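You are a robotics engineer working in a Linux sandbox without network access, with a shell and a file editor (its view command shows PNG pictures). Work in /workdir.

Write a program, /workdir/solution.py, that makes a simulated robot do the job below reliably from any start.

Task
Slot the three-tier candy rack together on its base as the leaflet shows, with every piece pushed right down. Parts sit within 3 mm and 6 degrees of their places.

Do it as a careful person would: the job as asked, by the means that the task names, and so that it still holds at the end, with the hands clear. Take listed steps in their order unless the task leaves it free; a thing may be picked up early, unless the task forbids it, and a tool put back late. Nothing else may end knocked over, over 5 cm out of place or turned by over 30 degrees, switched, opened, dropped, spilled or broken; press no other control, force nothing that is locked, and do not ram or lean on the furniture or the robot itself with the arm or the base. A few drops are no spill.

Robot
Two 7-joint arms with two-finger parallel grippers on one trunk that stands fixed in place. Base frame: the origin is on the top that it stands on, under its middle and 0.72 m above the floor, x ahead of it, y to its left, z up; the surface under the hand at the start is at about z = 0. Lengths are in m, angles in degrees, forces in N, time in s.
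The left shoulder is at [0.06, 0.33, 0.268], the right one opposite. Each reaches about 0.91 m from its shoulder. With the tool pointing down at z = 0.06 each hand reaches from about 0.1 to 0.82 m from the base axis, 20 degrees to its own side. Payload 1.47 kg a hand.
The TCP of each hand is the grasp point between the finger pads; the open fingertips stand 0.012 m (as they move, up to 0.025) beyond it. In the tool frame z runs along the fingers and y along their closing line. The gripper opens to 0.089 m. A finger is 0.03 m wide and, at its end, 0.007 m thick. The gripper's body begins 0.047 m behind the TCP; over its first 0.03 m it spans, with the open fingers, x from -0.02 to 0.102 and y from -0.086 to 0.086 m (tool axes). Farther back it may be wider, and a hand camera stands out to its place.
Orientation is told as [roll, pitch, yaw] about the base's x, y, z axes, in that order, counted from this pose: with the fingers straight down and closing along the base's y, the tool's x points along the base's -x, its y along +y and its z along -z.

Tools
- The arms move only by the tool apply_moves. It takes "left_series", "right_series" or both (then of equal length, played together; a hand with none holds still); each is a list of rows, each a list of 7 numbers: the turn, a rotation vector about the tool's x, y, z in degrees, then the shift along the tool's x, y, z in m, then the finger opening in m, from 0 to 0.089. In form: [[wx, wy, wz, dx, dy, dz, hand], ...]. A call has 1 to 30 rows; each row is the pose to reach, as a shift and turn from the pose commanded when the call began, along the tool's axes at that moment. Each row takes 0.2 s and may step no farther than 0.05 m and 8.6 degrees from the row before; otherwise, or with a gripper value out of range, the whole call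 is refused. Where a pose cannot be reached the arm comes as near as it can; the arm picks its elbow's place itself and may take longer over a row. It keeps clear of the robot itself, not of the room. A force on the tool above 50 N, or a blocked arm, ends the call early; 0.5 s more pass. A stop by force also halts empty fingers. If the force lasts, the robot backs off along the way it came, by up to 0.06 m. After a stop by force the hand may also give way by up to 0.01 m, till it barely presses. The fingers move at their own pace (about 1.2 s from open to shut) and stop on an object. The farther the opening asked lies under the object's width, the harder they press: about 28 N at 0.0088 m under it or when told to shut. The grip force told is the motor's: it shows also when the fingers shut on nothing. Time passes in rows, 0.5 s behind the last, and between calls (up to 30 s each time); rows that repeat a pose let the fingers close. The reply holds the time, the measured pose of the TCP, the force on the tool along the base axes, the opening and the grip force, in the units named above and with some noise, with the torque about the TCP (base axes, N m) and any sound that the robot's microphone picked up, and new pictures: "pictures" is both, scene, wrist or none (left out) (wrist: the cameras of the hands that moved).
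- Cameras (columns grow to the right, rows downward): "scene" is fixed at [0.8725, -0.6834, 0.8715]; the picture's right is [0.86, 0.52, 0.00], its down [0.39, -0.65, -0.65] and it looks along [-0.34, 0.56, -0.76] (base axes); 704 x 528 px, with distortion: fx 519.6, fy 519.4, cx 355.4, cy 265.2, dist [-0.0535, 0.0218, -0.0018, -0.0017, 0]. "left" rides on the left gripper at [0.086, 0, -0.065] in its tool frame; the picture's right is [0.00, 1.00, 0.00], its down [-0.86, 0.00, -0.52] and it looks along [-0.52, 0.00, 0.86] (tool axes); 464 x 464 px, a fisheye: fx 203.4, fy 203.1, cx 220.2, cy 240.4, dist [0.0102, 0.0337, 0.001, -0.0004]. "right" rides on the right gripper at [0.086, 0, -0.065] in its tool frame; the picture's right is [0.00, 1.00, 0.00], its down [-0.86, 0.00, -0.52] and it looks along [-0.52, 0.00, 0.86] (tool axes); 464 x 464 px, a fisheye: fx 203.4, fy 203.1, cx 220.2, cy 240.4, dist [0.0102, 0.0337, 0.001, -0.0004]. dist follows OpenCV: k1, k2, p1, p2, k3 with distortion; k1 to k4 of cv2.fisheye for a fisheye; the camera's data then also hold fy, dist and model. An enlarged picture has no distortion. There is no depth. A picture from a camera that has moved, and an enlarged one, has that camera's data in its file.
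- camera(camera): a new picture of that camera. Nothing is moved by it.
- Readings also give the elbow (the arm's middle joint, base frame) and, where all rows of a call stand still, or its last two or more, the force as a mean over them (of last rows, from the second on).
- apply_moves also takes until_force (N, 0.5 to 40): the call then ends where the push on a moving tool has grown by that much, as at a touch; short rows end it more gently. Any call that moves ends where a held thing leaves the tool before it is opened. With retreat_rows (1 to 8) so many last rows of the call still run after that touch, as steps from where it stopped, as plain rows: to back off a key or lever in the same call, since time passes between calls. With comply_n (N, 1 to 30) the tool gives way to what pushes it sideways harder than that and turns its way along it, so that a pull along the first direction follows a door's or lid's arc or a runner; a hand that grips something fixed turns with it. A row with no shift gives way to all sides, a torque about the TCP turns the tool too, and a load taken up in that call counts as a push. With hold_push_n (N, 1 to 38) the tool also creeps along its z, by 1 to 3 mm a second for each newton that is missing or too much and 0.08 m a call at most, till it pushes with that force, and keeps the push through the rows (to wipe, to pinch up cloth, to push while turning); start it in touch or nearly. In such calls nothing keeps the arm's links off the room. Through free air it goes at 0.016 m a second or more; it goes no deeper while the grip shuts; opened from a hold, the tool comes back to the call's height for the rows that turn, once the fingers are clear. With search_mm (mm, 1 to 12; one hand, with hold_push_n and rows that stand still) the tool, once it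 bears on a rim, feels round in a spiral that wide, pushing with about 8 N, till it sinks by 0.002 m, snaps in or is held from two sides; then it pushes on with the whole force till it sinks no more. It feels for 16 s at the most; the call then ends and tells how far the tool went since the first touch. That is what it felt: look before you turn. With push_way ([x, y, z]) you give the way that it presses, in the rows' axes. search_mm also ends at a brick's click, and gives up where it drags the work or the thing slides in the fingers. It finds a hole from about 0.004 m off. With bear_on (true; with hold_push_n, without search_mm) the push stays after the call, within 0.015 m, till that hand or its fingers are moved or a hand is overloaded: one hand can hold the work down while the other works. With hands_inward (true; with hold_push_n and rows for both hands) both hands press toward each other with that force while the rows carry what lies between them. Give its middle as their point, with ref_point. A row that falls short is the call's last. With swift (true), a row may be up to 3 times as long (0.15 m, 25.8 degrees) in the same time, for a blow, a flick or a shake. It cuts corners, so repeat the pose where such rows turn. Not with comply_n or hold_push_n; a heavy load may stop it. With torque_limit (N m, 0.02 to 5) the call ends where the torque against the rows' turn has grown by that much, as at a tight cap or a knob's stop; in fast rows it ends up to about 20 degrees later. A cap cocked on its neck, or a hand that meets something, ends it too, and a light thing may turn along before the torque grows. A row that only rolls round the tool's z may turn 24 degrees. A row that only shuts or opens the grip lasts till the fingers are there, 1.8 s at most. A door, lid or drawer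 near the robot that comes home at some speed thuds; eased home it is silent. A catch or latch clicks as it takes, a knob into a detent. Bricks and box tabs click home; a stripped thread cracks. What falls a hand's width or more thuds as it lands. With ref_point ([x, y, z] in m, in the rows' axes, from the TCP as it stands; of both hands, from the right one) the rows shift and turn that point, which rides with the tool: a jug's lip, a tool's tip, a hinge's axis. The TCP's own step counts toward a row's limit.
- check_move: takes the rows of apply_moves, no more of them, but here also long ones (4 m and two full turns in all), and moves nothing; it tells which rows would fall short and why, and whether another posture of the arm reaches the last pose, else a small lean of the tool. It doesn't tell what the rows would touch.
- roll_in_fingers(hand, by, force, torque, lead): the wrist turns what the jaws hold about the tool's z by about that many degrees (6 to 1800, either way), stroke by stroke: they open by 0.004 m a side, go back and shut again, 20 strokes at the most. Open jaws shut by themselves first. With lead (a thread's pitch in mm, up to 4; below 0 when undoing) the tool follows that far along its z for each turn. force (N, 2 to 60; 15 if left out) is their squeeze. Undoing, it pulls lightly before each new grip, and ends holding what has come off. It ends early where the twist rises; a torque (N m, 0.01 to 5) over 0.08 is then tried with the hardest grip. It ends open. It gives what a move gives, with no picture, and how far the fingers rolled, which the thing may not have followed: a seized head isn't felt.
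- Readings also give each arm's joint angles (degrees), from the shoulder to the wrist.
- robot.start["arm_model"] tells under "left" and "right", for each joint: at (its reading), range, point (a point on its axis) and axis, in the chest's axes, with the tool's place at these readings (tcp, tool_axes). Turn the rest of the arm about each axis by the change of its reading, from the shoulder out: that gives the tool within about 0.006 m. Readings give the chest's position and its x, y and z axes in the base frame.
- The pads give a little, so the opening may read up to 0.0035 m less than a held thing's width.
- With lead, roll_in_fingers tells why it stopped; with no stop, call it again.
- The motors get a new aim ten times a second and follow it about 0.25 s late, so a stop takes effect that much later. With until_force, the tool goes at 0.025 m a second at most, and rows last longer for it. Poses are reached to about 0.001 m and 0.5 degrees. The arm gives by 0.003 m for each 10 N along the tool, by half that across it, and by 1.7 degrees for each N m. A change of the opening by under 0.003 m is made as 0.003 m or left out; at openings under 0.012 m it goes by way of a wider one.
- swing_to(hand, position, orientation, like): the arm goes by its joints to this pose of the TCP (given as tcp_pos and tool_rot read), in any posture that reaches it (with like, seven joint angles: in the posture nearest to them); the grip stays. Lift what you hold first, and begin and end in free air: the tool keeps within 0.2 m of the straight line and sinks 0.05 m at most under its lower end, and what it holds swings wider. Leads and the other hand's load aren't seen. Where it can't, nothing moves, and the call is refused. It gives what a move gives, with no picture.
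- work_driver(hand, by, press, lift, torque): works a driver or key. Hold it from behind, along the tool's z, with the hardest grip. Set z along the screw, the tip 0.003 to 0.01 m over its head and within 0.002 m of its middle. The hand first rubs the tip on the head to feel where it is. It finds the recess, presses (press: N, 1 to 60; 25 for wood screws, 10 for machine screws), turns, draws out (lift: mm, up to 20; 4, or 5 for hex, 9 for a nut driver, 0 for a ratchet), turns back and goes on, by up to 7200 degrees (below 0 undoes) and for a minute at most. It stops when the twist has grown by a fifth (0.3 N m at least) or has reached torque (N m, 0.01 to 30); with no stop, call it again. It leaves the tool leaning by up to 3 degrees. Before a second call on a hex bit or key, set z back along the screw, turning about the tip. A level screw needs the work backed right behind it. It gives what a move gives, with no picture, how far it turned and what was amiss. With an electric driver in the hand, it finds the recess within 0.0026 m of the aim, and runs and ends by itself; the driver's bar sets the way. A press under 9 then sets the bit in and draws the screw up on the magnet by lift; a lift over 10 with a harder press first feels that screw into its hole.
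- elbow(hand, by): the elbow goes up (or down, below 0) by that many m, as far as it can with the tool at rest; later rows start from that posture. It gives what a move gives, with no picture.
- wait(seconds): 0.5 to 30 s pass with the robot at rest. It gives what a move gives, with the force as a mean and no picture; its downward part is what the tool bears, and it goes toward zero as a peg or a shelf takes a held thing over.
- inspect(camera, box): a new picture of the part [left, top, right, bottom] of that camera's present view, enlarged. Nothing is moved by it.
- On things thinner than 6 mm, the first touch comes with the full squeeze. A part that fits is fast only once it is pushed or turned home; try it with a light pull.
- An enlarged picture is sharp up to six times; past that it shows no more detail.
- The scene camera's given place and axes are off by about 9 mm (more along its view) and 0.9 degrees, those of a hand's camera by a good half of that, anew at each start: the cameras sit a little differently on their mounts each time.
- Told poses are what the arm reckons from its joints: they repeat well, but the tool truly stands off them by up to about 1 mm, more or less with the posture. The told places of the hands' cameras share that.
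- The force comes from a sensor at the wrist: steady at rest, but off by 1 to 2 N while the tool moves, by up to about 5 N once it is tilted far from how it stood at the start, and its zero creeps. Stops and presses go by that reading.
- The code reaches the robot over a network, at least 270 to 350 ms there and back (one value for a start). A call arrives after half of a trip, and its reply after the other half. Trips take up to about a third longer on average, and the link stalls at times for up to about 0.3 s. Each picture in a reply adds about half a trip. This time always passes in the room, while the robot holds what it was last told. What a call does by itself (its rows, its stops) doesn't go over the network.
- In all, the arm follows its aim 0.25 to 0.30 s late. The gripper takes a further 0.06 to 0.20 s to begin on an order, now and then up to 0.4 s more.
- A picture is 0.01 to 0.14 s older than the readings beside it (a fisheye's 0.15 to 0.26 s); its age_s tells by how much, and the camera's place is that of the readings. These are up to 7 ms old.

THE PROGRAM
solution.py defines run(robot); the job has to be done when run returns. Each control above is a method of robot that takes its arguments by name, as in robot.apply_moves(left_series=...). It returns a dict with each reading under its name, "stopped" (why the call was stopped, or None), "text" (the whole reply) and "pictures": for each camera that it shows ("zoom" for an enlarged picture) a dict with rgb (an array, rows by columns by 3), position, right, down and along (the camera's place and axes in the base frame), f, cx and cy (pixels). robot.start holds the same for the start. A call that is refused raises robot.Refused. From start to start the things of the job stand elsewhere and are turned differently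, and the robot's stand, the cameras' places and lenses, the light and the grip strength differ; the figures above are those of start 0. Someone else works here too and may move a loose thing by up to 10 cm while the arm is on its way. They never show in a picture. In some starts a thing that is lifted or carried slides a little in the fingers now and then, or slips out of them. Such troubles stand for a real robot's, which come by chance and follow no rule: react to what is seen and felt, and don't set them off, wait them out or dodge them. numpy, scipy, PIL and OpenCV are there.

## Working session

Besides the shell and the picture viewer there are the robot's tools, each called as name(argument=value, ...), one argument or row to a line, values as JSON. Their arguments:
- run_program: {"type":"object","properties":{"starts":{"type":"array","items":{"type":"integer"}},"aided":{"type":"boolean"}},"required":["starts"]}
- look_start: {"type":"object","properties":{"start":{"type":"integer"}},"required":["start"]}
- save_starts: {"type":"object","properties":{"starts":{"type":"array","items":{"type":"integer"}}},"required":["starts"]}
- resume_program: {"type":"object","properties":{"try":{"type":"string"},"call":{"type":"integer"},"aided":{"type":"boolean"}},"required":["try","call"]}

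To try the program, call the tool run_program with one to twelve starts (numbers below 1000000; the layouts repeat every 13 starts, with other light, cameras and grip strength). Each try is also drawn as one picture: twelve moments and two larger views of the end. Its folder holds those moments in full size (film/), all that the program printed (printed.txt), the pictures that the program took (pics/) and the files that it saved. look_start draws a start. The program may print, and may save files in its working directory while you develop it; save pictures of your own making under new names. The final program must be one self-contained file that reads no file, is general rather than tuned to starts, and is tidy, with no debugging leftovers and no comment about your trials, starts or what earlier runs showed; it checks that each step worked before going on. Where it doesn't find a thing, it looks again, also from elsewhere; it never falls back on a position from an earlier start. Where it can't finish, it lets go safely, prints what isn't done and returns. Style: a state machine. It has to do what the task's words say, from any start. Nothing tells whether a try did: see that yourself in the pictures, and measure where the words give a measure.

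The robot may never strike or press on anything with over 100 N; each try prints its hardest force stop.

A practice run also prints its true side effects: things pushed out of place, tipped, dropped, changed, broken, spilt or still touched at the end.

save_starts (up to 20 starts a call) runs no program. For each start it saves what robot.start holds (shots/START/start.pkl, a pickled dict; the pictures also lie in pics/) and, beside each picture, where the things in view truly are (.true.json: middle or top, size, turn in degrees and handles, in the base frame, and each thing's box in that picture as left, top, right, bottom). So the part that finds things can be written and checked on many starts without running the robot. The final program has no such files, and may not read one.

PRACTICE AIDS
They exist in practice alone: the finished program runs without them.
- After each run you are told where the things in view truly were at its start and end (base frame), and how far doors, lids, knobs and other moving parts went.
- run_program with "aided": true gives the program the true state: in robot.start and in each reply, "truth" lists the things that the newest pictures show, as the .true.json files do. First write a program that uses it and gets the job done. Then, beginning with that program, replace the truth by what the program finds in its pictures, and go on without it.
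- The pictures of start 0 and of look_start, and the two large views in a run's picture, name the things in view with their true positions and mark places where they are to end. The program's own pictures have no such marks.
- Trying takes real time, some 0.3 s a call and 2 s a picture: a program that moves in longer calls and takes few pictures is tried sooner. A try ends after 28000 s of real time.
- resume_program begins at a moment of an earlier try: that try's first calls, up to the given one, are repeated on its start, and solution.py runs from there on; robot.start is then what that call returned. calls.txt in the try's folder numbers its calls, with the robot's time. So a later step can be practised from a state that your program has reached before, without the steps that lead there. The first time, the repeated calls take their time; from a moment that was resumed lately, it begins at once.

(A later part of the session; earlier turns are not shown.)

```bash
cd /workdir/dev && ls && wc -l p*.py && cat build.sh && cat p1_model.py
```

```text
build.sh
cal8.pkl
dbg.py
dbg_run.py
e1.py
e2.py
e3.py
e4.py
e5.py
e6.py
e7.py
ed.py
kin0.py
leaf_true.pkl
lib0.py
lib1.py
old
p1_model.py
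p2_vision.py
p3_arm.py
p4_kit.py
p5_job.py
replay.py
t1.py
t10.py
t11.py
t12.py
t13.py
t14.py
t15.py
t16.py
t17.py
t18.py
t2.py
t20.py
t21.py
t22.py
t23.py
t24.py
t25.py
t26.py
t27.py
t28.py
t29.py
t3.py
t30.py
t31.py
t32.py
t33.py
t34.py
t35.py
t36.py
t37.py
t38.py
t39.py
t4.py
t5.py
t6.py
t7.py
t8.py
t9.py
v18
vis0.py
x1.py
x2.py
x3.py
x4.py
  365 p1_model.py
  397 p2_vision.py
  232 p3_arm.py
  156 p4_kit.py
  670 p5_job.py
 1820 total
#!/bin/bash
cd /workdir/dev
P="p1_model.py p2_vision.py p3_arm.py p4_kit.py p5_job.py"
if [ "$1" = final ]; then cat $P > ../solution.py; else cat $P dbg_run.py $1 > ../solution.py; fi
python -c "import ast;ast.parse(open('/workdir/solution.py').read())" && wc -l ../solution.py
"""Slot the three-tier candy rack together on its base.

Every piece is found with the wrist cameras by fitting its outline to the picture, gripped, measured
again in the hand over its place, lowered with a compliant, force-limited push and checked afterwards.

Jig frame: origin in the middle of the base's top, x towards the rack's front, y to the left, z up.
"""
import collections
import contextlib
import functools
import itertools

import cv2
import numpy as np
from scipy.spatial import cKDTree
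from scipy.spatial.transform import Rotation

MM = 1e-3
DEG = np.pi / 180
EX, EY, EZ = np.eye(3)


# ---------------------------------------------------------------- poses

def frame(position=(0, 0, 0), yaw=0.0, pitch=0.0, roll=0.0):
    """A 4 x 4 pose from a position and angles in degrees."""
    pose = np.eye(4)
    pose[:3, :3] = Rotation.from_euler("xyz", [roll, pitch, yaw], degrees=True).as_matrix()
    pose[:3, 3] = position
    return pose


def nudge(six):
    """A pose from a shift in mm and a rotation vector in degrees."""
    pose = np.eye(4)
    pose[:3, :3] = cv2.Rodrigues(np.asarray(six[3:6], float) * DEG)[0]
    pose[:3, 3] = np.asarray(six[:3]) * MM
    return pose


def as_nudge(pose):
    return np.r_[pose[:3, 3] / MM, Rotation.from_matrix(pose[:3, :3]).as_rotvec(degrees=True)]


def inverse(pose):
    back = np.eye(4)
    back[:3, :3] = pose[:3, :3].T
    back[:3, 3] = -pose[:3, :3].T @ pose[:3, 3]
    return back


def carry(pose, points):
    return np.asarray(points) @ pose[:3, :3].T + pose[:3, 3]


def moved(pose, x=0.0, y=0.0, z=0.0):
    """The pose shifted along the axes of the frame that it is given in."""
    return frame((x, y, z)) @ pose


def at_height(pose, height):
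    return moved(pose, z=height - pose[2, 3])


def heading(pose):
    return np.degrees(np.arctan2(pose[1, 0], pose[0, 0]))


def wrap(angle):
    return (angle + 180) % 360 - 180


def unit(vector):
    return np.asarray(vector, float) / np.linalg.norm(vector)


def pointing(position, z_axis, x_hint):
    """The pose with this z axis whose x axis comes nearest to the hint."""
    pose, y_axis = frame(position), unit(np.cross(z_axis, x_hint))
    pose[:3, :3] = np.transpose([np.cross(y_axis, unit(z_axis)), y_axis, unit(z_axis)])
    return pose


def between(a, b, part):
    """The pose that lies this part of the way from a to b, with the origin on the straight line."""
    return a @ nudge(part * as_nudge(inverse(a) @ b))


def advanced(pose, distance):
    """The pose shifted along its own z axis."""
    return moved(pose, *pose[:3, 2] * distance)


def spot(x, y, z, yaw=0.0):
    """A level pose from millimetres."""
    return frame(np.array([x, y, z]) * MM, yaw)


POINTING_DOWN = frame(pitch=180)
HALF_TURN = frame(yaw=180)
CAMERA_MOUNT = frame((0.086, 0, -0.065), yaw=90, roll=-31.15)


def tool(position, yaw, pitch=0.0):
    """The pose of a tool that points down, in the angles that the robot tells."""
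    return frame(position, yaw, pitch) @ POINTING_DOWN


# ---------------------------------------------------------------- solids: lists of (pose, boxes)

def boxes_of(*extents):
    """Boxes as lowest and highest corners, from their ranges in x, y and z in mm."""
    return np.sort(np.array(extents, float), axis=2).transpose(0, 2, 1) * MM


def corners_of(solids):
    picks = np.array(list(itertools.product((0, 1), repeat=3)))
    return np.vstack([carry(pose, boxes[:, picks, [0, 1, 2]].reshape(-1, 3)) for pose, boxes in solids])


def clearance(solids, others):
    """A lower bound of the distance between two lists of solids; negative where they overlap."""
    def unpack(group):
        return (np.vstack([carry(pose, boxes.mean(1)) for pose, boxes in group]),
                np.vstack([(boxes[:, 1] - boxes[:, 0])[:, :, None] / 2 * pose[:3, :3].T for pose, boxes in group]))

    if not others:
        return np.inf
    (middle_a, a), (middle_b, b) = unpack(solids), unpack(others)
    a, b = np.broadcast_arrays(a[:, None], b[None])
    halves = np.concatenate([a, b], 2)
    axes = np.concatenate([halves, np.cross(a[:, :, :, None], b[:, :, None]).reshape(*a.shape[:2], 9, 3) + 1e-12], 2)
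    axes /= np.linalg.norm(axes, axis=3, keepdims=True)
    apart = np.abs(np.einsum("abki,abi->abk", axes, middle_b[None] - middle_a[:, None]))
    return float((apart - np.abs(axes @ halves.swapaxes(2, 3)).sum(3)).max(2).min())


def distances(points, solids):
    """How far each point is from the nearest of the solids."""
    gaps = [np.abs(carry(inverse(pose), points) - boxes.mean(1)[:, None]) - np.diff(boxes, axis=1) / 2 for pose, boxes in solids]
    return np.linalg.norm(np.maximum(np.vstack(gaps), 0), axis=2).min(0)


def fingertip(gap):
    """How far the fingertips stand beyond the TCP at this opening."""
    return 0.0245 - 0.013 * ((gap - 0.017) / 0.072) ** 2


def hand_solids(pose, gap):
    """The camera (first), the gripper's body, the wrist and the fingers."""
    half, tip = gap / 2 / MM, fingertip(gap) / MM
    extents = [((74, 110), (-14, 14), (-101, -66)), ((36, 80), (-6, 6), (-128, -92)),
               ((-23, 29), (-51, 51), (-85, -47)), ((-33, 36), (-51, 51), (-160, -85)),
               ((-56, -33), (-17, 17), (-122, -81)), ((-40, 40), (-40, 40), (-295, -160))]
    for x, inner, outer, back, front in ((16, half, half + 7.7, tip - 41, tip), (8.5, half, half + 14, tip - 41, tip - 8),
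                                         (14, half, half + 18, -50, tip - 41), (6.5, half, half + 33, -60, tip - 49),
                                         (6.5, half, 54 + 0.76 * half, -90, tip - 61)):
        extents += [((-x, x), (sign * inner, sign * outer), (back, front)) for sign in (1, -1)]
    return [(pose, boxes_of(*extents))]


# ---------------------------------------------------------------- shapes (mm)

class Shape:
    """Points along the visible edges of a thing, and boxes that fill it."""

    def __init__(self, name):
        self.name = name
        self.rows, self.lines, self.extents, self.slanted = [], [], [], []

    def edge(self, start, end, normal_a, normal_b, dark_side=(0, 0, 0), spacing=3.0):
        """A straight edge between two faces with these normals."""
        start, end = np.array(start, float), np.array(end, float)
        length = np.linalg.norm(end - start)
        margin = min(1.5, 0.3 * length)
        count = int(round((length - 2 * margin) / spacing)) + 1
        way = (end - start) / length
        self.lines.append((length * MM, start * MM, end * MM))
        for s in np.linspace(margin, length - margin, count) if count > 1 else [length / 2]:
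            self.rows.append([(start + s * way) * MM, way, unit(normal_a), unit(normal_b), dark_side])

    def box(self, x, y, z):
        self.extents.append((x, y, z))

    def rim(self, middle, length, width, slot=False):
        """The edges of a level rectangle: the top of a block, or the mouth of a dark slot."""
        for out, along, a, b in ((EX, EY, length, width), (-EX, EY, length, width),
                                 (EY, EX, width, length), (-EY, EX, width, length)):
            self.edge(middle + (out * a - along * b) / 2, middle + (out * a + along * b) / 2, EZ,
                      -out if slot else out, -out * slot, 1.5 if slot else 4.0)

    def block(self, x, y, z):
        self.rim(np.array([np.mean(x), np.mean(y), max(z)]), np.ptp(x), np.ptp(y))
        self.box(x, y, z)

    def plate(self, outline, thickness, spacing=3.0):
        """An upright board from its outline in x and z, counter-clockwise; None skips a stretch."""
        corners = [None if c is None else np.array([c[0], 0.0, c[1]]) for c in outline]
        half = EY * thickness / 2
        for before, a, b in zip(corners[-1:] + corners, corners, corners[1:] + corners[:1]):
            if a is None or b is None:
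                continue
            out = np.cross(EY, unit(b - a))
            if before is not None and np.cross(EY, a - before) @ (b - a) < 0:
                self.edge(a - half, a + half, np.cross(EY, a - before), out, spacing=0.8)
            for sign in (1, -1):
                self.edge(a + sign * half, b + sign * half, sign * EY, out, spacing=spacing)

    def tab(self, x, width, thickness, root, tip, chamfer=(2.0, 3.8)):
        """A tongue with a chamfered end."""
        up = EZ * np.sign(tip - root)
        neck = tip - chamfer[1] * up[2]
        for out, along, a, b in ((EX, EY, width, thickness), (-EX, EY, width, thickness),
                                 (EY, EX, thickness, width), (-EY, EX, thickness, width)):
            slope = out * chamfer[1] + up * chamfer[0]
            low = np.array([x, 0, neck]) + out * a / 2
            high = np.array([x, 0, tip]) + out * (a / 2 - chamfer[0])
            self.edge(low - along * b / 2, low + along * b / 2, out, slope, spacing=2.0)
            self.edge(high - along * (b / 2 - chamfer[0]), high + along * (b / 2 - chamfer[0]), up, slope, spacing=2.0)
        for sx, sy in itertools.product((1, -1), repeat=2):
            corner = np.array([x + sx * width / 2, sy * thickness / 2, 0])
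            self.edge(corner + EZ * root, corner + EZ * neck, sx * EX, sy * EY, spacing=2.0)
        self.box((x - width / 2, x + width / 2), (-thickness / 2, thickness / 2), (root, neck))

    def done(self):
        self.points, self.ways, self.normal_a, self.normal_b, self.dark = np.array(self.rows, float).transpose(1, 0, 2)
        self.rounded = np.sum(self.normal_a * self.normal_b, 1) > 0.95
        self.lines = sorted(self.lines, key=lambda line: -line[0])
        self.lines = [line for line in self.lines[:12] if line[0] > 0.15 * self.lines[0][0]]
        self.middle = (self.points.min(0) + self.points.max(0)) / 2
        self.radius = np.linalg.norm(self.points - self.middle, axis=1).max()
        self.parts = [(np.eye(4), boxes_of(*self.extents))] + self.slanted
        return self

    def at(self, pose):
        """The solids of this shape at a pose."""
        return [(pose @ part, boxes) for part, boxes in self.parts]


TABLE_Z = -29.0
BOARD_Z = -15.0
BOARD_X = 165.0
SIDE_Y = 100.0
FEET_X = (-50.0, 65.0)
FOOT_DEPTH = 14.0
TIER_X = (62.0, 0.0, -62.0)
TIER_Z = (50.0, 75.0, 100.0)
TAB_HEIGHT = 24.0
SHELF_THICKNESS = 9.0
NOTCH_X = (93.0, 31.0, -31.0, -93.0)
NOTCH_Z = (12.4, 37.4, 62.4, 87.4)
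NOTCH_DEPTH = 12.0
LIP_HEIGHT = 75.0
HEADER_HEIGHT = 112.0
LANE_Y = 33.3
DIVIDER_TAB = 8.0
LEAFLET_THICKNESS = 3.0


def jig_shape():
    """The board with its comb, rails, divider holder and fences, on the table."""
    shape = Shape("jig")
    shape.block((-BOARD_X, BOARD_X), (-440, 440), (TABLE_Z, BOARD_Z))
    shape.block((-156, -104), (185, 415), (BOARD_Z, -5))
    for sign in (1, -1):
        shape.block((-147, 147), (-300 + 21 * sign, -300 + 39 * sign), (BOARD_Z, 17))
        shape.block((-78, 150), (300 + 69 * sign, 300 + 81 * sign), (BOARD_Z, -5))
        shape.block((111 * sign, 119 * sign), (-85, 85), (BOARD_Z, -4))
        shape.block((-65, 65), (126 * sign, 134 * sign), (BOARD_Z, -4))
    shape.box((-900, 900), (-900, 900), (TABLE_Z - 500, TABLE_Z))
    return shape.done()


def base_shape(outline):
    shape = Shape("base")
    (shape.block if outline else shape.box)((-110, 110), (-125, 125), (BOARD_Z, 0))
    for x, y in itertools.product(FEET_X, (-SIDE_Y, SIDE_Y)):
        shape.rim(np.array([x, y, 0]), 30.6, 9.6, slot=True)
    return shape.done()


def shelf_shape(name, lanes):
    shape = Shape(name)
    shape.block((-120, 120), (-27.5, 27.5), (-SHELF_THICKNESS, 0))
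    for sign in (1, -1):
        shape.rim(EX * sign * (SIDE_Y + 0.2), 10, 30.6, slot=True)
    for x in lanes:
        shape.rim(EX * x, 6.6, 24.6, slot=True)
    return shape.done()


def side_shape():
    shape = Shape("side")
    outline = [(108, 0), (108, 24.6), (98.3, 24.6), (96.3, 21.1), (96.3, NOTCH_Z[0]), (89.7, NOTCH_Z[0])]
    for x, z, notch in zip(TIER_X, TIER_Z, NOTCH_Z[1:]):
        outline += [(x + 27.7, z - 3.5), (x + 25.7, z), (x + 15, z), None, (x - 15, z), (x - 25.7, z),
                    (x - 27.7, z - 3.5), (x - 27.7, notch), (x - 34.3, notch)]
        shape.box((x - 27.7, x + 27.7), (-4.5, 4.5), (0, z - 1))
        shape.box((x - 34.3, x - 27.7), (-4.5, 4.5), (0, notch))
        shape.tab(x, 30, 9, z, z + TAB_HEIGHT)
    outline += [(-96.3, 108.5), (-98.3, 112), (-108, 112), (-108, 0)]
    for x in FEET_X:
        outline += [(x - 15, 0), None, (x + 15, 0)]
        shape.tab(x, 30, 9, 0, -FOOT_DEPTH - 0.3)
    shape.plate(outline, 9)
    shape.box((96.3, 108), (-4.5, 4.5), (0, 23))
    shape.box((89.7, 96.3), (-4.5, 4.5), (0, NOTCH_Z[0]))
    shape.box((-108, -96.3), (-4.5, 4.5), (0, 111))
    return shape.done()


def rounded_top(half_length, height, radius):
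    arc = [(half_length - radius + radius * np.cos(a), height - radius + radius * np.sin(a))
           for a in np.linspace(0, np.pi / 2, 7)]
    return arc + [(-x, z) for x, z in arc[::-1]]


def panel_shape(name, height):
    shape = Shape(name)
    outline = [(120, 0)] + rounded_top(120, height - 0.1, 8.8) + [(-120, 0)]
    for x in (-SIDE_Y, SIDE_Y):
        outline += [(x - 7, 0), (x - 5, 2.3), (x - 5, NOTCH_DEPTH), (x + 5, NOTCH_DEPTH), (x + 5, 2.3), (x + 7, 0)]
    shape.plate(outline, 5.7)
    shape.box((-120, 120), (-2.9, 2.9), (NOTCH_DEPTH, height - 7))
    shape.box((-113, 113), (-2.9, 2.9), (NOTCH_DEPTH, height))
    shape.box((-94, 94), (-2.9, 2.9), (0, NOTCH_DEPTH))
    return shape.done()


def divider_shape():
    shape = Shape("divider")
    shape.plate([(26, 0.3)] + rounded_top(26, 26, 8) + [(-26, 0.3), (-12, 0.3), None, (12, 0.3)], 5.7, spacing=1.5)
    shape.tab(0, 24, 5.7, 0, -DIVIDER_TAB, (1.5, 2.3))
    shape.box((-26, 26), (-2.9, 2.9), (0.3, 20))
    shape.box((-20, 20), (-2.9, 2.9), (0.3, 26))
    return shape.done()


def leaflet_shape():
    """The leaflet's card stand, from the middle of its printed face: a foot slopes back from its lower edge."""
    shape = Shape("leaflet")
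    shape.plate([(210, -152.5), (210, 152.5), (-210, 152.5), (-210, -152.5)], LEAFLET_THICKNESS, spacing=8)
    shape.box((-210, 210), (-LEAFLET_THICKNESS / 2, LEAFLET_THICKNESS / 2), (-152.5, 152.5))
    fold, foot = -152.5 * EZ, frame(-152.5 * MM * EZ, roll=29.7)
    back, normal = foot[:3, 1], foot[:3, 2]
    shape.slanted.append((foot, boxes_of(((-209, 209), (3, 192), (-1, 1)))))
    shape.edge(fold + 193 * back - 210 * EX, fold + 193 * back + 210 * EX, normal, -normal, spacing=8)
    for side in (1, -1):
        shape.edge(fold + side * 210 * EX, fold + side * 210 * EX + 193 * back, normal, -normal, spacing=8)
        shape.edge(fold + side * 126 * EX + 234 * EZ, fold + side * 126 * EX + 184 * back, EX, -EX, spacing=8)
        for z in range(-130, 80, 20):
            shape.box((side * 125, side * 127), (0, np.interp(z, (-143, -61, 72), (0, 150, 0))), (z - 10, z + 10))
    return shape.done()


JIG = jig_shape()
BASE = base_shape(outline=True)
BASE_SLOTS = base_shape(outline=False)
SIDE = side_shape()
SHELF = shelf_shape("two-slot shelf", (-LANE_Y, LANE_Y))
TOP_SHELF = shelf_shape("one-slot shelf", (0,))
LIP = panel_shape("lip", LIP_HEIGHT)
HEADER = panel_shape("header", HEADER_HEIGHT)
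DIVIDER = divider_shape()
LEAFLET = leaflet_shape()
```

```bash
cd /workdir/dev && cat p2_vision.py
```

```text
# ---------------------------------------------------------------- pictures and outline fitting

DARK_LEVEL = 0.03


class View:
    """One picture with its lens; `told` is the camera's pose as the robot reckons it."""

    def __init__(self, picture):
        self.data = picture
        self.image = cv2.GaussianBlur((picture["rgb"].astype(np.float32) / 255) ** 2, (0, 0), 0.6)
        self.told = np.eye(4)
        axes = np.array([picture["right"], picture["down"], picture["along"]]).T
        self.told[:3, :3] = Rotation.from_matrix(axes).as_matrix()
        self.told[:3, 3] = picture["position"]
        self.pose = self.told
        self.hiders, self.slopes = [], {}
        self.novel = np.ones((*self.image.shape[:2], 1), np.float32)

    def project(self, points):
        """Pixels of points that are given in the camera's frame."""
        data = self.data
        x, y, z = np.moveaxis(points, -1, 0)
        if data.get("model") == "fisheye":
            k = data["dist"]
            radius = np.hypot(x, y) + 1e-12
            angle = np.minimum(np.arctan2(radius, z), 1.6)
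            a2 = angle * angle
            scale = angle * (1 + a2 * (k[0] + a2 * (k[1] + a2 * (k[2] + a2 * k[3])))) / radius
            x, y = x * scale, y * scale
        else:
            z = np.maximum(z, 1e-4)
            x, y = np.clip(x / z, -3, 3), np.clip(y / z, -3, 3)
            if data.get("model") == "radial":
                k = data["dist"]
                r2 = x * x + y * y
                gain = 1 + r2 * (k[0] + r2 * (k[1] + r2 * k[4]))
                x, y = (x * gain + 2 * k[2] * x * y + k[3] * (r2 + 2 * x * x),
                        y * gain + k[2] * (r2 + 2 * y * y) + 2 * k[3] * x * y)
        return np.stack([data["f"] * x + data["cx"], data.get("fy", data["f"]) * y + data["cy"]], -1)

    def inside(self, pixels, margin=4):
        height, width = self.image.shape[:2]
        x, y = np.moveaxis(pixels, -1, 0)
        good = (x > margin) & (y > margin) & (x < width - 1 - margin) & (y < height - 1 - margin)
        if self.data.get("model") == "fisheye":
            good &= np.hypot(x - self.data["cx"], y - self.data["cy"]) < 0.515 * width - margin
        return good

    def sample(self, pixels, image=None):
        image = self.image if image is None else image
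        flat = np.asarray(pixels, np.float32).reshape(-1, 2)
        padded = np.resize(flat, (-(-len(flat) // 1024) * 1024, 2)).reshape(-1, 1024, 2)
        values = cv2.remap(image, padded, None, cv2.INTER_LINEAR, borderMode=cv2.BORDER_REPLICATE)
        return values.reshape(padded.size // 2, -1)[:len(flat)].reshape(*pixels.shape[:-1], -1)

    def slope_field(self, blur):
        """The colour gradient's structure tensor (xx, xy, yy), spread over `blur` pixels."""
        if blur not in self.slopes:
            level = np.log(self.image + DARK_LEVEL) / 2
            gx = cv2.Sobel(level, cv2.CV_32F, 1, 0, scale=1 / 8)
            gy = cv2.Sobel(level, cv2.CV_32F, 0, 1, scale=1 / 8)
            tensor = np.dstack([(gx * gx).mean(2), (gx * gy).mean(2), (gy * gy).mean(2)])
            strength = tensor[..., :1] + tensor[..., 2:]
            self.slopes[blur] = cv2.GaussianBlur(self.novel * tensor / (strength + 0.03 ** 2), (0, 0), blur)
        return self.slopes[blur]

    def agreement(self, pixels, ways, blur):
        """How well the picture has edges at these pixels that run these ways, from -1 to 1."""
        xx, xy, yy = np.moveaxis(self.sample(pixels, self.slope_field(blur)), -1, 0)
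        wx, wy = np.moveaxis(ways, -1, 0)
        return ((xx - yy) * (wy * wy - wx * wx) - 4 * xy * wx * wy) / (wx * wx + wy * wy + 1e-12) * self.inside(pixels)

    def pixels_of(self, points):
        """Pixels of points that are given in the jig's frame."""
        return self.project(carry(inverse(self.pose), points))

    def ignore(self, things):
        """Blank out the edges of known things, a list of (shape, pose), for the search after unknown ones."""
        known = np.zeros(self.image.shape[:2], np.uint8)
        solids = [solid for shape, pose in things for solid in shape.at(pose)]
        for shape, pose in things:
            sighting = Sighting(self, shape, lambda x: inverse(self.pose) @ pose, solids)
            sighting.choose(None)
            for pixel, along in zip(sighting.pixels, sighting.along):
                cv2.line(known, *np.round([pixel - 2 * along, pixel + 2 * along]).astype(int).tolist(), 1, 4)
        self.novel, self.slopes = 1 - known[..., None].astype(np.float32), {}


def hidden(eye, points, hiders, slack=0.3 * MM):
    """Which points lie behind one of the hiders, a list of (pose, boxes), as seen from the eye."""
    blocked = np.zeros(len(points), bool)
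    for pose, boxes in hiders:
        back = inverse(pose)
        origin = carry(back, eye)
        rays = carry(back, points) - origin
        rays[np.abs(rays) < 1e-9] = 1e-9
        a = (boxes[:, None, 0] + slack - origin) / rays
        b = (boxes[:, None, 1] - slack - origin) / rays
        enter, leave = np.minimum(a, b).max(2), np.maximum(a, b).min(2)
        blocked |= ((enter < leave) & (leave > 0) & (enter < 0.995)).any(0)
    return blocked


class Sighting:
    """The edge points of a shape that one view should show, and where the picture really has them.

    `place(x)` gives the shape's pose in the camera's frame for the unknowns x.
    """

    def __init__(self, view, shape, place, others=()):
        self.view, self.shape, self.place = view, shape, place
        to_camera = inverse(view.pose)
        self.hiders = [(to_camera @ pose, boxes) for pose, boxes in list(others) + view.hiders]

    def choose(self, x):
        shape, view, pose = self.shape, self.view, self.place(x)
        points = carry(pose, shape.points)
        rays = points / np.linalg.norm(points, axis=1)[:, None]
        facing_a = -np.sum(rays * (shape.normal_a @ pose[:3, :3].T), 1)
        facing_b = -np.sum(rays * (shape.normal_b @ pose[:3, :3].T), 1)
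        pixels = view.project(points)
        along = view.project(points + MM * shape.ways @ pose[:3, :3].T) - pixels
        scale = np.linalg.norm(along, axis=1)
        good = np.where(shape.rounded, facing_a * facing_b < 0, np.maximum(facing_a, facing_b) > 0.12)
        good &= view.inside(pixels) & (scale > 0.2) & (points[:, 2] > 0.005)
        index = np.flatnonzero(good)
        index = index[~hidden(np.zeros(3), points[index], self.hiders + shape.at(pose))]
        self.index, self.points, self.pixels = index, shape.points[index], pixels[index]
        self.along = along[index] / scale[index, None]
        self.across = self.along[:, ::-1] * [1, -1]
        dark = view.project(points[index] + MM * shape.dark[index] @ pose[:3, :3].T) - self.pixels
        self.darker = np.sign(np.round(np.sum(dark * self.across, 1), 6))
        self.share = np.clip(scale[index] * 1.5, 0.3, 1)
        self.novel = view.novel[(*np.round(self.pixels[:, ::-1]).astype(int).T, 0)]

    def search(self, reach):
        """Find the edge nearest to each point, up to `reach` pixels across it."""
        count = len(self.points)
        self.weight, self.target = np.zeros(count), self.pixels
        if not count:
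            return
        steps = np.arange(-reach - 1.5, reach + 1.51, 0.5)
        line = self.pixels[:, None] + steps[:, None] * self.across[:, None]
        profile = sum(self.view.sample(line + s * self.along[:, None]) for s in (-1, 0, 1)) / 3
        slope = profile[:, 2:] - profile[:, :-2]
        strength = np.where(self.darker[:, None] != 0, np.maximum(-self.darker[:, None] * slope.mean(2), 0),
                            np.sqrt((slope ** 2).mean(2)))
        before, middle, after = strength[:, :-2], strength[:, 1:-1], strength[:, 2:]
        offsets = steps[2:-2]
        contrast = middle / (profile[:, 2:-2].mean(2) + DARK_LEVEL) / 2
        merit = np.where((middle >= before) & (middle > after), np.sqrt(contrast), 0) * np.exp(-(offsets / reach) ** 2)
        rows, best = np.arange(count), merit.argmax(1)
        a, b, c = before[rows, best], middle[rows, best], after[rows, best]
        offset = offsets[best] + 0.25 * np.clip((c - a) / np.maximum(2 * b - a - c, 1e-9), -1, 1)
        self.target = self.pixels + offset[:, None] * self.across
        self.weight = (merit[rows, best] > 0) * np.clip((contrast[rows, best] - 0.008) / 0.04, 0, 1) * self.share

    def misses(self, x):
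        return np.sum((self.view.project(carry(self.place(x), self.points)) - self.target) * self.across, 1)

    def confirmed(self, x):
        return (self.weight > 0.15 * self.share) & (np.abs(self.misses(x)) < 0.8)

    def scores(self, candidates, blur):
        """How well the picture's edges agree with the outline for each candidate of the unknowns."""
        if not len(self.points):
            return np.zeros(len(candidates))
        pick = slice(None, None, 1 + len(self.points) * len(candidates) // 500000)
        poses = np.array([self.place(x) for x in candidates])
        pixels = self.view.project(self.points[pick] @ poses[:, :3, :3].transpose(0, 2, 1) + poses[:, None, :3, 3])
        return self.view.agreement(pixels, self.along[pick], blur) @ self.share[pick] * pick.step


def fit(sightings, x, spread, reaches=(4, 2.5, 1.5, 1.5), prior=None):
    """Adjust the unknowns until the outlines lie on the picture's edges; returns them and their errors.

    `spread` tells how far each unknown may plausibly be from `prior`; those with none stay as they are.
    """
    x, spread = np.array(x, float), np.array(spread, float)
    prior = x.copy() if prior is None else np.array(prior, float)
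    free = np.flatnonzero(spread > 0)
    for reach in reaches:
        for sighting in sightings:
            sighting.choose(x)
            sighting.search(reach)
        trust = np.concatenate([s.weight for s in sightings])
        for _ in range(3):
            misses = np.concatenate([s.misses(x) for s in sightings])
            slopes = np.array([np.concatenate([s.misses(x + 0.01 * np.eye(len(x))[i]) for s in sightings]) - misses
                               for i in free]).T / 0.01
            weight = trust / (1 + (misses / (0.25 * reach)) ** 2) ** 2 / 0.7 ** 2
            normal = slopes.T @ (slopes * weight[:, None]) + np.diag(spread[free] ** -2)
            x[free] -= np.linalg.solve(normal, slopes.T @ (weight * misses) + (x - prior)[free] / spread[free] ** 2)
    errors = np.zeros(len(x))
    errors[free] = np.sqrt(np.diag(np.linalg.inv(normal)))
    return x, errors


def grid(x, spans):
    """All combinations of steps round x; `spans` maps an unknown's index to (range, step)."""
    axes = [np.arange(-round(span / step), round(span / step) + 1) * step for span, step in spans.values()]
    candidates = np.tile(np.array(x, float), (int(np.prod([len(a) for a in axes])), 1))
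    candidates[:, list(spans)] += np.stack(np.meshgrid(*axes, indexing="ij"), -1).reshape(len(candidates), -1)
    return candidates


def best_of(sightings, candidates, blur):
    total = np.zeros(len(candidates))
    for sighting in sightings:
        sighting.choose(candidates[len(candidates) // 2])
        total += sighting.scores(candidates, blur)
    return candidates[total.argmax()]


def support(sightings, x):
    """The part of the expected outline that the pictures confirm."""
    return float(sum(s.confirmed(x) @ s.share for s in sightings) / max(sum(s.share.sum() for s in sightings), 1e-9))


def plan_view(view, centre, half, cell):
    """Edge fields of the picture as laid onto the level plane through `centre`: two for lines, two for slopes."""
    steps = np.arange(-half, half + 1) * cell
    plane = np.dstack([*np.meshgrid(steps, steps), np.zeros((len(steps), len(steps)))]) + centre
    points = carry(inverse(view.pose), plane)
    pixels = view.project(points)
    seen = cv2.erode((view.inside(pixels) & (points[..., 2] > 0)).astype(np.uint8), np.ones((3, 3)))
    level = np.log(view.sample(pixels) + DARK_LEVEL) / 2
    gx, gy = (cv2.Sobel(level, cv2.CV_32F, *order, scale=1 / 8) for order in ((1, 0), (0, 1)))
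    xx, xy, yy = (gx * gx).mean(2), (gx * gy).mean(2), (gy * gy).mean(2)
    power = xx + yy + 0.015 ** 2
    root = np.sqrt(xx + yy + 0.06 ** 2)
    return [field * seen for field in ((xx - yy) / power, 2 * xy / power, gx.mean(2) / root, gy.mean(2) / root)]


def scan(view, shape, pose, reach, turns, count=4, cell=2 * MM):
    """The likeliest poses of a shape that has been shifted by up to `reach` and turned by one of `turns`."""
    rotation, centre = pose[:3, :3], pose[:3, 3]
    upward = np.maximum(shape.normal_a @ rotation[2], shape.normal_b @ rotation[2]) > 0.95
    keep = upward & (np.abs(shape.ways @ rotation[2]) < 0.2)
    points, ways, dark = (v[keep] @ rotation.T for v in (shape.points, shape.ways, shape.dark))
    radius = int(np.hypot(points[:, 0], points[:, 1]).max() / cell) + 3
    half = int(reach / cell) + radius
    levels = np.round(points[:, 2] / (4 * MM))
    fields = {level: plan_view(view, centre + EZ * points[levels == level, 2].mean(), half, cell)
              for level in np.unique(levels)}
    peaks = []
    for turn in turns:
        spin = frame(yaw=turn)[:3, :3]
        column, row = np.round((points @ spin.T)[:, :2] / cell).astype(int).T + radius
        (wx, wy), (dx, dy) = (ways @ spin.T).T[:2], (dark @ spin.T).T[:2]
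        plain = ~dark.any(1)
        weights = [plain * (wy * wy - wx * wx), plain * -2 * wx * wy, -2 * dx, -2 * dy]
        total = 0
        for level, level_fields in fields.items():
            for field, weight in zip(level_fields, weights):
                kernel = np.zeros((2 * radius + 1, 2 * radius + 1), np.float32)
                np.add.at(kernel, (row, column), weight * (levels == level))
                if kernel.any():
                    total = total + cv2.filter2D(field, -1, kernel)[radius:-radius, radius:-radius]
        total = cv2.GaussianBlur(total, (0, 0), 0.8)
        rows, columns = np.nonzero(total == cv2.dilate(total, np.ones((11, 11))))
        for i in np.argsort(-total[rows, columns])[:count]:
            peaks.append((total[rows[i], columns[i]], turn, (np.array([columns[i], rows[i]]) - half + radius) * cell))
    best = []
    for _, turn, shift in sorted(peaks, key=lambda peak: -peak[0]):
        if all(np.linalg.norm(shift - other) > 0.02 or abs(wrap(turn - other_turn)) > 15 for other_turn, other in best):
            best.append((turn, shift))
    return [frame(centre + [*shift, 0], turn) @ frame(-centre) @ pose for turn, shift in best[:count]]


class Match:
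    """A shape fitted to some views, starting from a pose.

    `spread` is in mm and degrees along the shape's own axes; `spans` asks for a grid search beforehand.
    `evidence` weighs the confirmed against the missing outline, leaving out the edges of known things.
    """

    def __init__(self, views, shape, pose, spread, others=(), spans=None, reaches=(4, 2.5, 1.5, 1.5)):
        self.sightings = [Sighting(view, shape, lambda x, view=view: inverse(view.pose) @ pose @ nudge(x), others)
                          for view in views]
        start = best_of(self.sightings, grid(np.zeros(6), spans), 1.0) if spans else np.zeros(6)
        self.change, self.errors = fit(self.sightings, start, spread, reaches)
        self.shape, self.pose = shape, pose @ nudge(self.change)
        self.seen = max(len(s.points) for s in self.sightings) / len(shape.points)
        self.support = support(self.sightings, self.change)
        self.evidence = sum((3 * s.confirmed(self.change) - 2) @ (s.share * s.novel) for s in self.sightings) / len(shape.points)
        confirmed = np.concatenate([s.confirmed(self.change)[s.darker != 0] for s in self.sightings])
        self.slots = confirmed.mean() if len(confirmed) else 0.0


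def hand_eye(views, guess):
    """The camera's mount and the base's pose that explain several views of the base, and how well they do."""
    close = views[1:-1]
    seen = [Match([view], BASE, guess, (10, 10, 15, 0.5, 0.5, 2), spans={0: (21, 3), 1: (21, 3), 2: (20, 5)}).pose
            for view in close]
    slopes = np.vstack([np.hstack([-view.pose[:3, :3], guess[:3, :3]]) for view in close])
    offsets = np.concatenate([pose[:3, 3] - guess[:3, 3] for pose in seen]) / MM
    shifts = np.linalg.solve(slopes.T @ slopes + np.diag([0.1] * 3 + [0.001] * 3), slopes.T @ offsets)
    turn = np.mean([wrap(heading(pose) - heading(guess)) for pose in seen])
    sightings = [Sighting(view, BASE, lambda x, view=view: inverse(view.pose @ nudge(x[:6])) @ guess @ nudge(x[6:]))
                 for view in views]
    x, _ = fit(sightings, np.r_[shifts[:3], 0, 0, 0, shifts[3:], 0, 0, turn],
               (6, 6, 6, 0.7, 0.7, 0.7, 15, 15, 20, 0.1, 0.1, 3), (6, 4, 2.5, 1.5, 1.5), np.zeros(12))
    return support(sightings, x), CAMERA_MOUNT @ nudge(x[:6]), guess @ nudge(x[6:])


def edges_in_space(views, centre, depth, longest, known):
    """Straight edges off the known solids that several undistorted views agree on, the clearest first."""
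    steps, stations = 140, np.linspace(0.08, 0.92, 7)
    first, last = np.indices((steps, steps)).reshape(2, -1)
    found = []
    for view in views:
        distance = np.linalg.norm(centre - view.pose[:3, 3])
        ranges = 1 / np.linspace(1 / (0.85 * distance - depth), 1 / (distance + depth), steps)
        detected = cv2.createLineSegmentDetector().detect(cv2.cvtColor(view.data["rgb"], cv2.COLOR_RGB2GRAY))[0]
        ends = np.zeros((0, 2, 2)) if detected is None else detected.reshape(-1, 2, 2)
        pixels = ends[:, :1] + np.r_[0, stations, 1][:, None] * (ends[:, 1:] - ends[:, :1])
        spans = ends[:, 1] - ends[:, 0]
        merit = view.agreement(pixels, spans[:, None], 1.5).mean(1) * np.linalg.norm(spans, axis=1)
        for line in pixels[np.argsort(-merit)[:70]]:
            rays = np.c_[(line - [view.data["cx"], view.data["cy"]]) / view.data["f"], np.ones(len(line))]
            points = carry(view.pose, rays[:, None] * ranges[:, None])
            a, b = points[0, first], points[-1, last]
            lengths = np.linalg.norm(b - a, axis=1)
            keep = (lengths < longest) & (np.minimum(a[:, 2], b[:, 2]) > (TABLE_Z - 4) * MM)
            keep &= np.linalg.norm((a + b) / 2 - centre, axis=1) < 1.2 * depth
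            keep = np.flatnonzero(keep & (np.abs(ranges[first] - ranges[last]) < 0.85 * lengths))
            if not len(keep):
                continue
            picks = np.round(first[keep, None] + stations * (last - first)[keep, None]).astype(int)
            votes = []
            for other in views:
                if other is not view:
                    seen = other.pixels_of(points)
                    field = other.sample(seen, other.slope_field(1.5)) * other.inside(seen)[..., None]
                    xx, xy, yy = field[np.arange(1, len(line) - 1), picks].mean(1).T
                    wx, wy = (seen[-1, last[keep]] - seen[0, first[keep]]).T
                    votes.append(((xx - yy) * (wy * wy - wx * wx) - 4 * xy * wx * wy) / (wx * wx + wy * wy + 1e-12))
            votes = np.sort(votes, axis=0)[:-1].mean(0)
            best = keep[votes.argmax()]
            if distances(np.linspace(a[best], b[best], 3), known).max() > 2.5 * MM:
                found.append((votes.max() * np.sqrt(lengths[best]), a[best], b[best]))
    return [edge[1:] for edge in sorted(found, key=lambda edge: -edge[0])]


def outline_scores(views, shape, poses, blur):
    """How much of the shape's outline the views show for each of many poses."""
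    pick = np.flatnonzero(~shape.rounded)
    pick = pick[::1 + len(pick) // 60]
    total = 0
    for view in views:
        placed = (inverse(view.pose) @ poses).astype(np.float32)
        turn, origin = placed[:, :3, :3].transpose(0, 2, 1), placed[:, None, :3, 3]
        points = shape.points[pick].astype(np.float32) @ turn + origin
        sight = (origin @ placed[:, :3, :3])[:, 0]
        facing = [sight @ normals[pick].T + np.sum(shape.points[pick] * normals[pick], 1) < 0
                  for normals in (shape.normal_a, shape.normal_b)]
        pixels = view.project(points)
        ways = view.project(points + (MM * shape.ways[pick]).astype(np.float32) @ turn) - pixels
        total = total + np.sum(view.agreement(pixels, ways, blur) * (facing[0] | facing[1]), 1)
    return total


def likely_poses(views, shape, centre, depth, known, count=28):
    """Poses of a shape anyhow in space: each clear edge is tried as each of its long edges, rolled all round."""
    rolls = np.array([frame(yaw=angle) for angle in range(0, 360, 5)])
    hint = np.array([0.31, 0.57, 0.76])
    ranked = []
    for a, b in edges_in_space(views, centre, depth, shape.lines[0][0] + 0.015, known)[:60]:
        poses = np.vstack([pointing(seen, b - a, hint) @ rolls @ inverse(pointing(own, q - p, hint))
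                           for length, *ends in shape.lines if length + 0.015 > np.linalg.norm(b - a)
                           for p, q in (ends, ends[::-1]) for seen, own in ((a, p), (b, q))])
        poses = poses[(poses[:, 2, :3] @ shape.points[::20].T).min(1) + poses[:, 2, 3] > (TABLE_Z - 8) * MM]
        if len(poses):
            ranked += list(poses[np.argsort(-outline_scores(views, shape, poses, 3.0))[:5]])
    if not ranked:
        return []
    poses, middle, dice = np.array(ranked), frame(shape.middle), np.random.default_rng(0)
    for blur, size in ((3.0, 2.0), (3.0, 1.5), (1.5, 1.0), (1.5, 0.7)):
        steps = dice.normal(size=(40, 6)) * np.repeat([size, size * MM / shape.radius / DEG], 3)
        trials = poses[:, None] @ np.array([middle @ nudge(step) @ inverse(middle) for step in [np.zeros(6), *steps]])
        scores = outline_scores(views, shape, trials.reshape(-1, 4, 4), blur).reshape(len(poses), -1)
        poses = trials[np.arange(len(poses)), scores.argmax(1)]
    best = []
    for pose in poses[np.argsort(-scores.max(1))]:
        if (len(best) < count and np.mean(distances(carry(pose, shape.points[::8]), known) < MM) < 0.55
                and all(misfit(shape, pose, other) > 2 * MM for other in best)):
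            best.append(pose)
    return best


def misfit(shape, a, b):
    """The mean distance between the shape's outlines at two poses, whichever way round it lies."""
    return cKDTree(carry(a, shape.points)).query(carry(b, shape.points[::4]))[0].mean()
```

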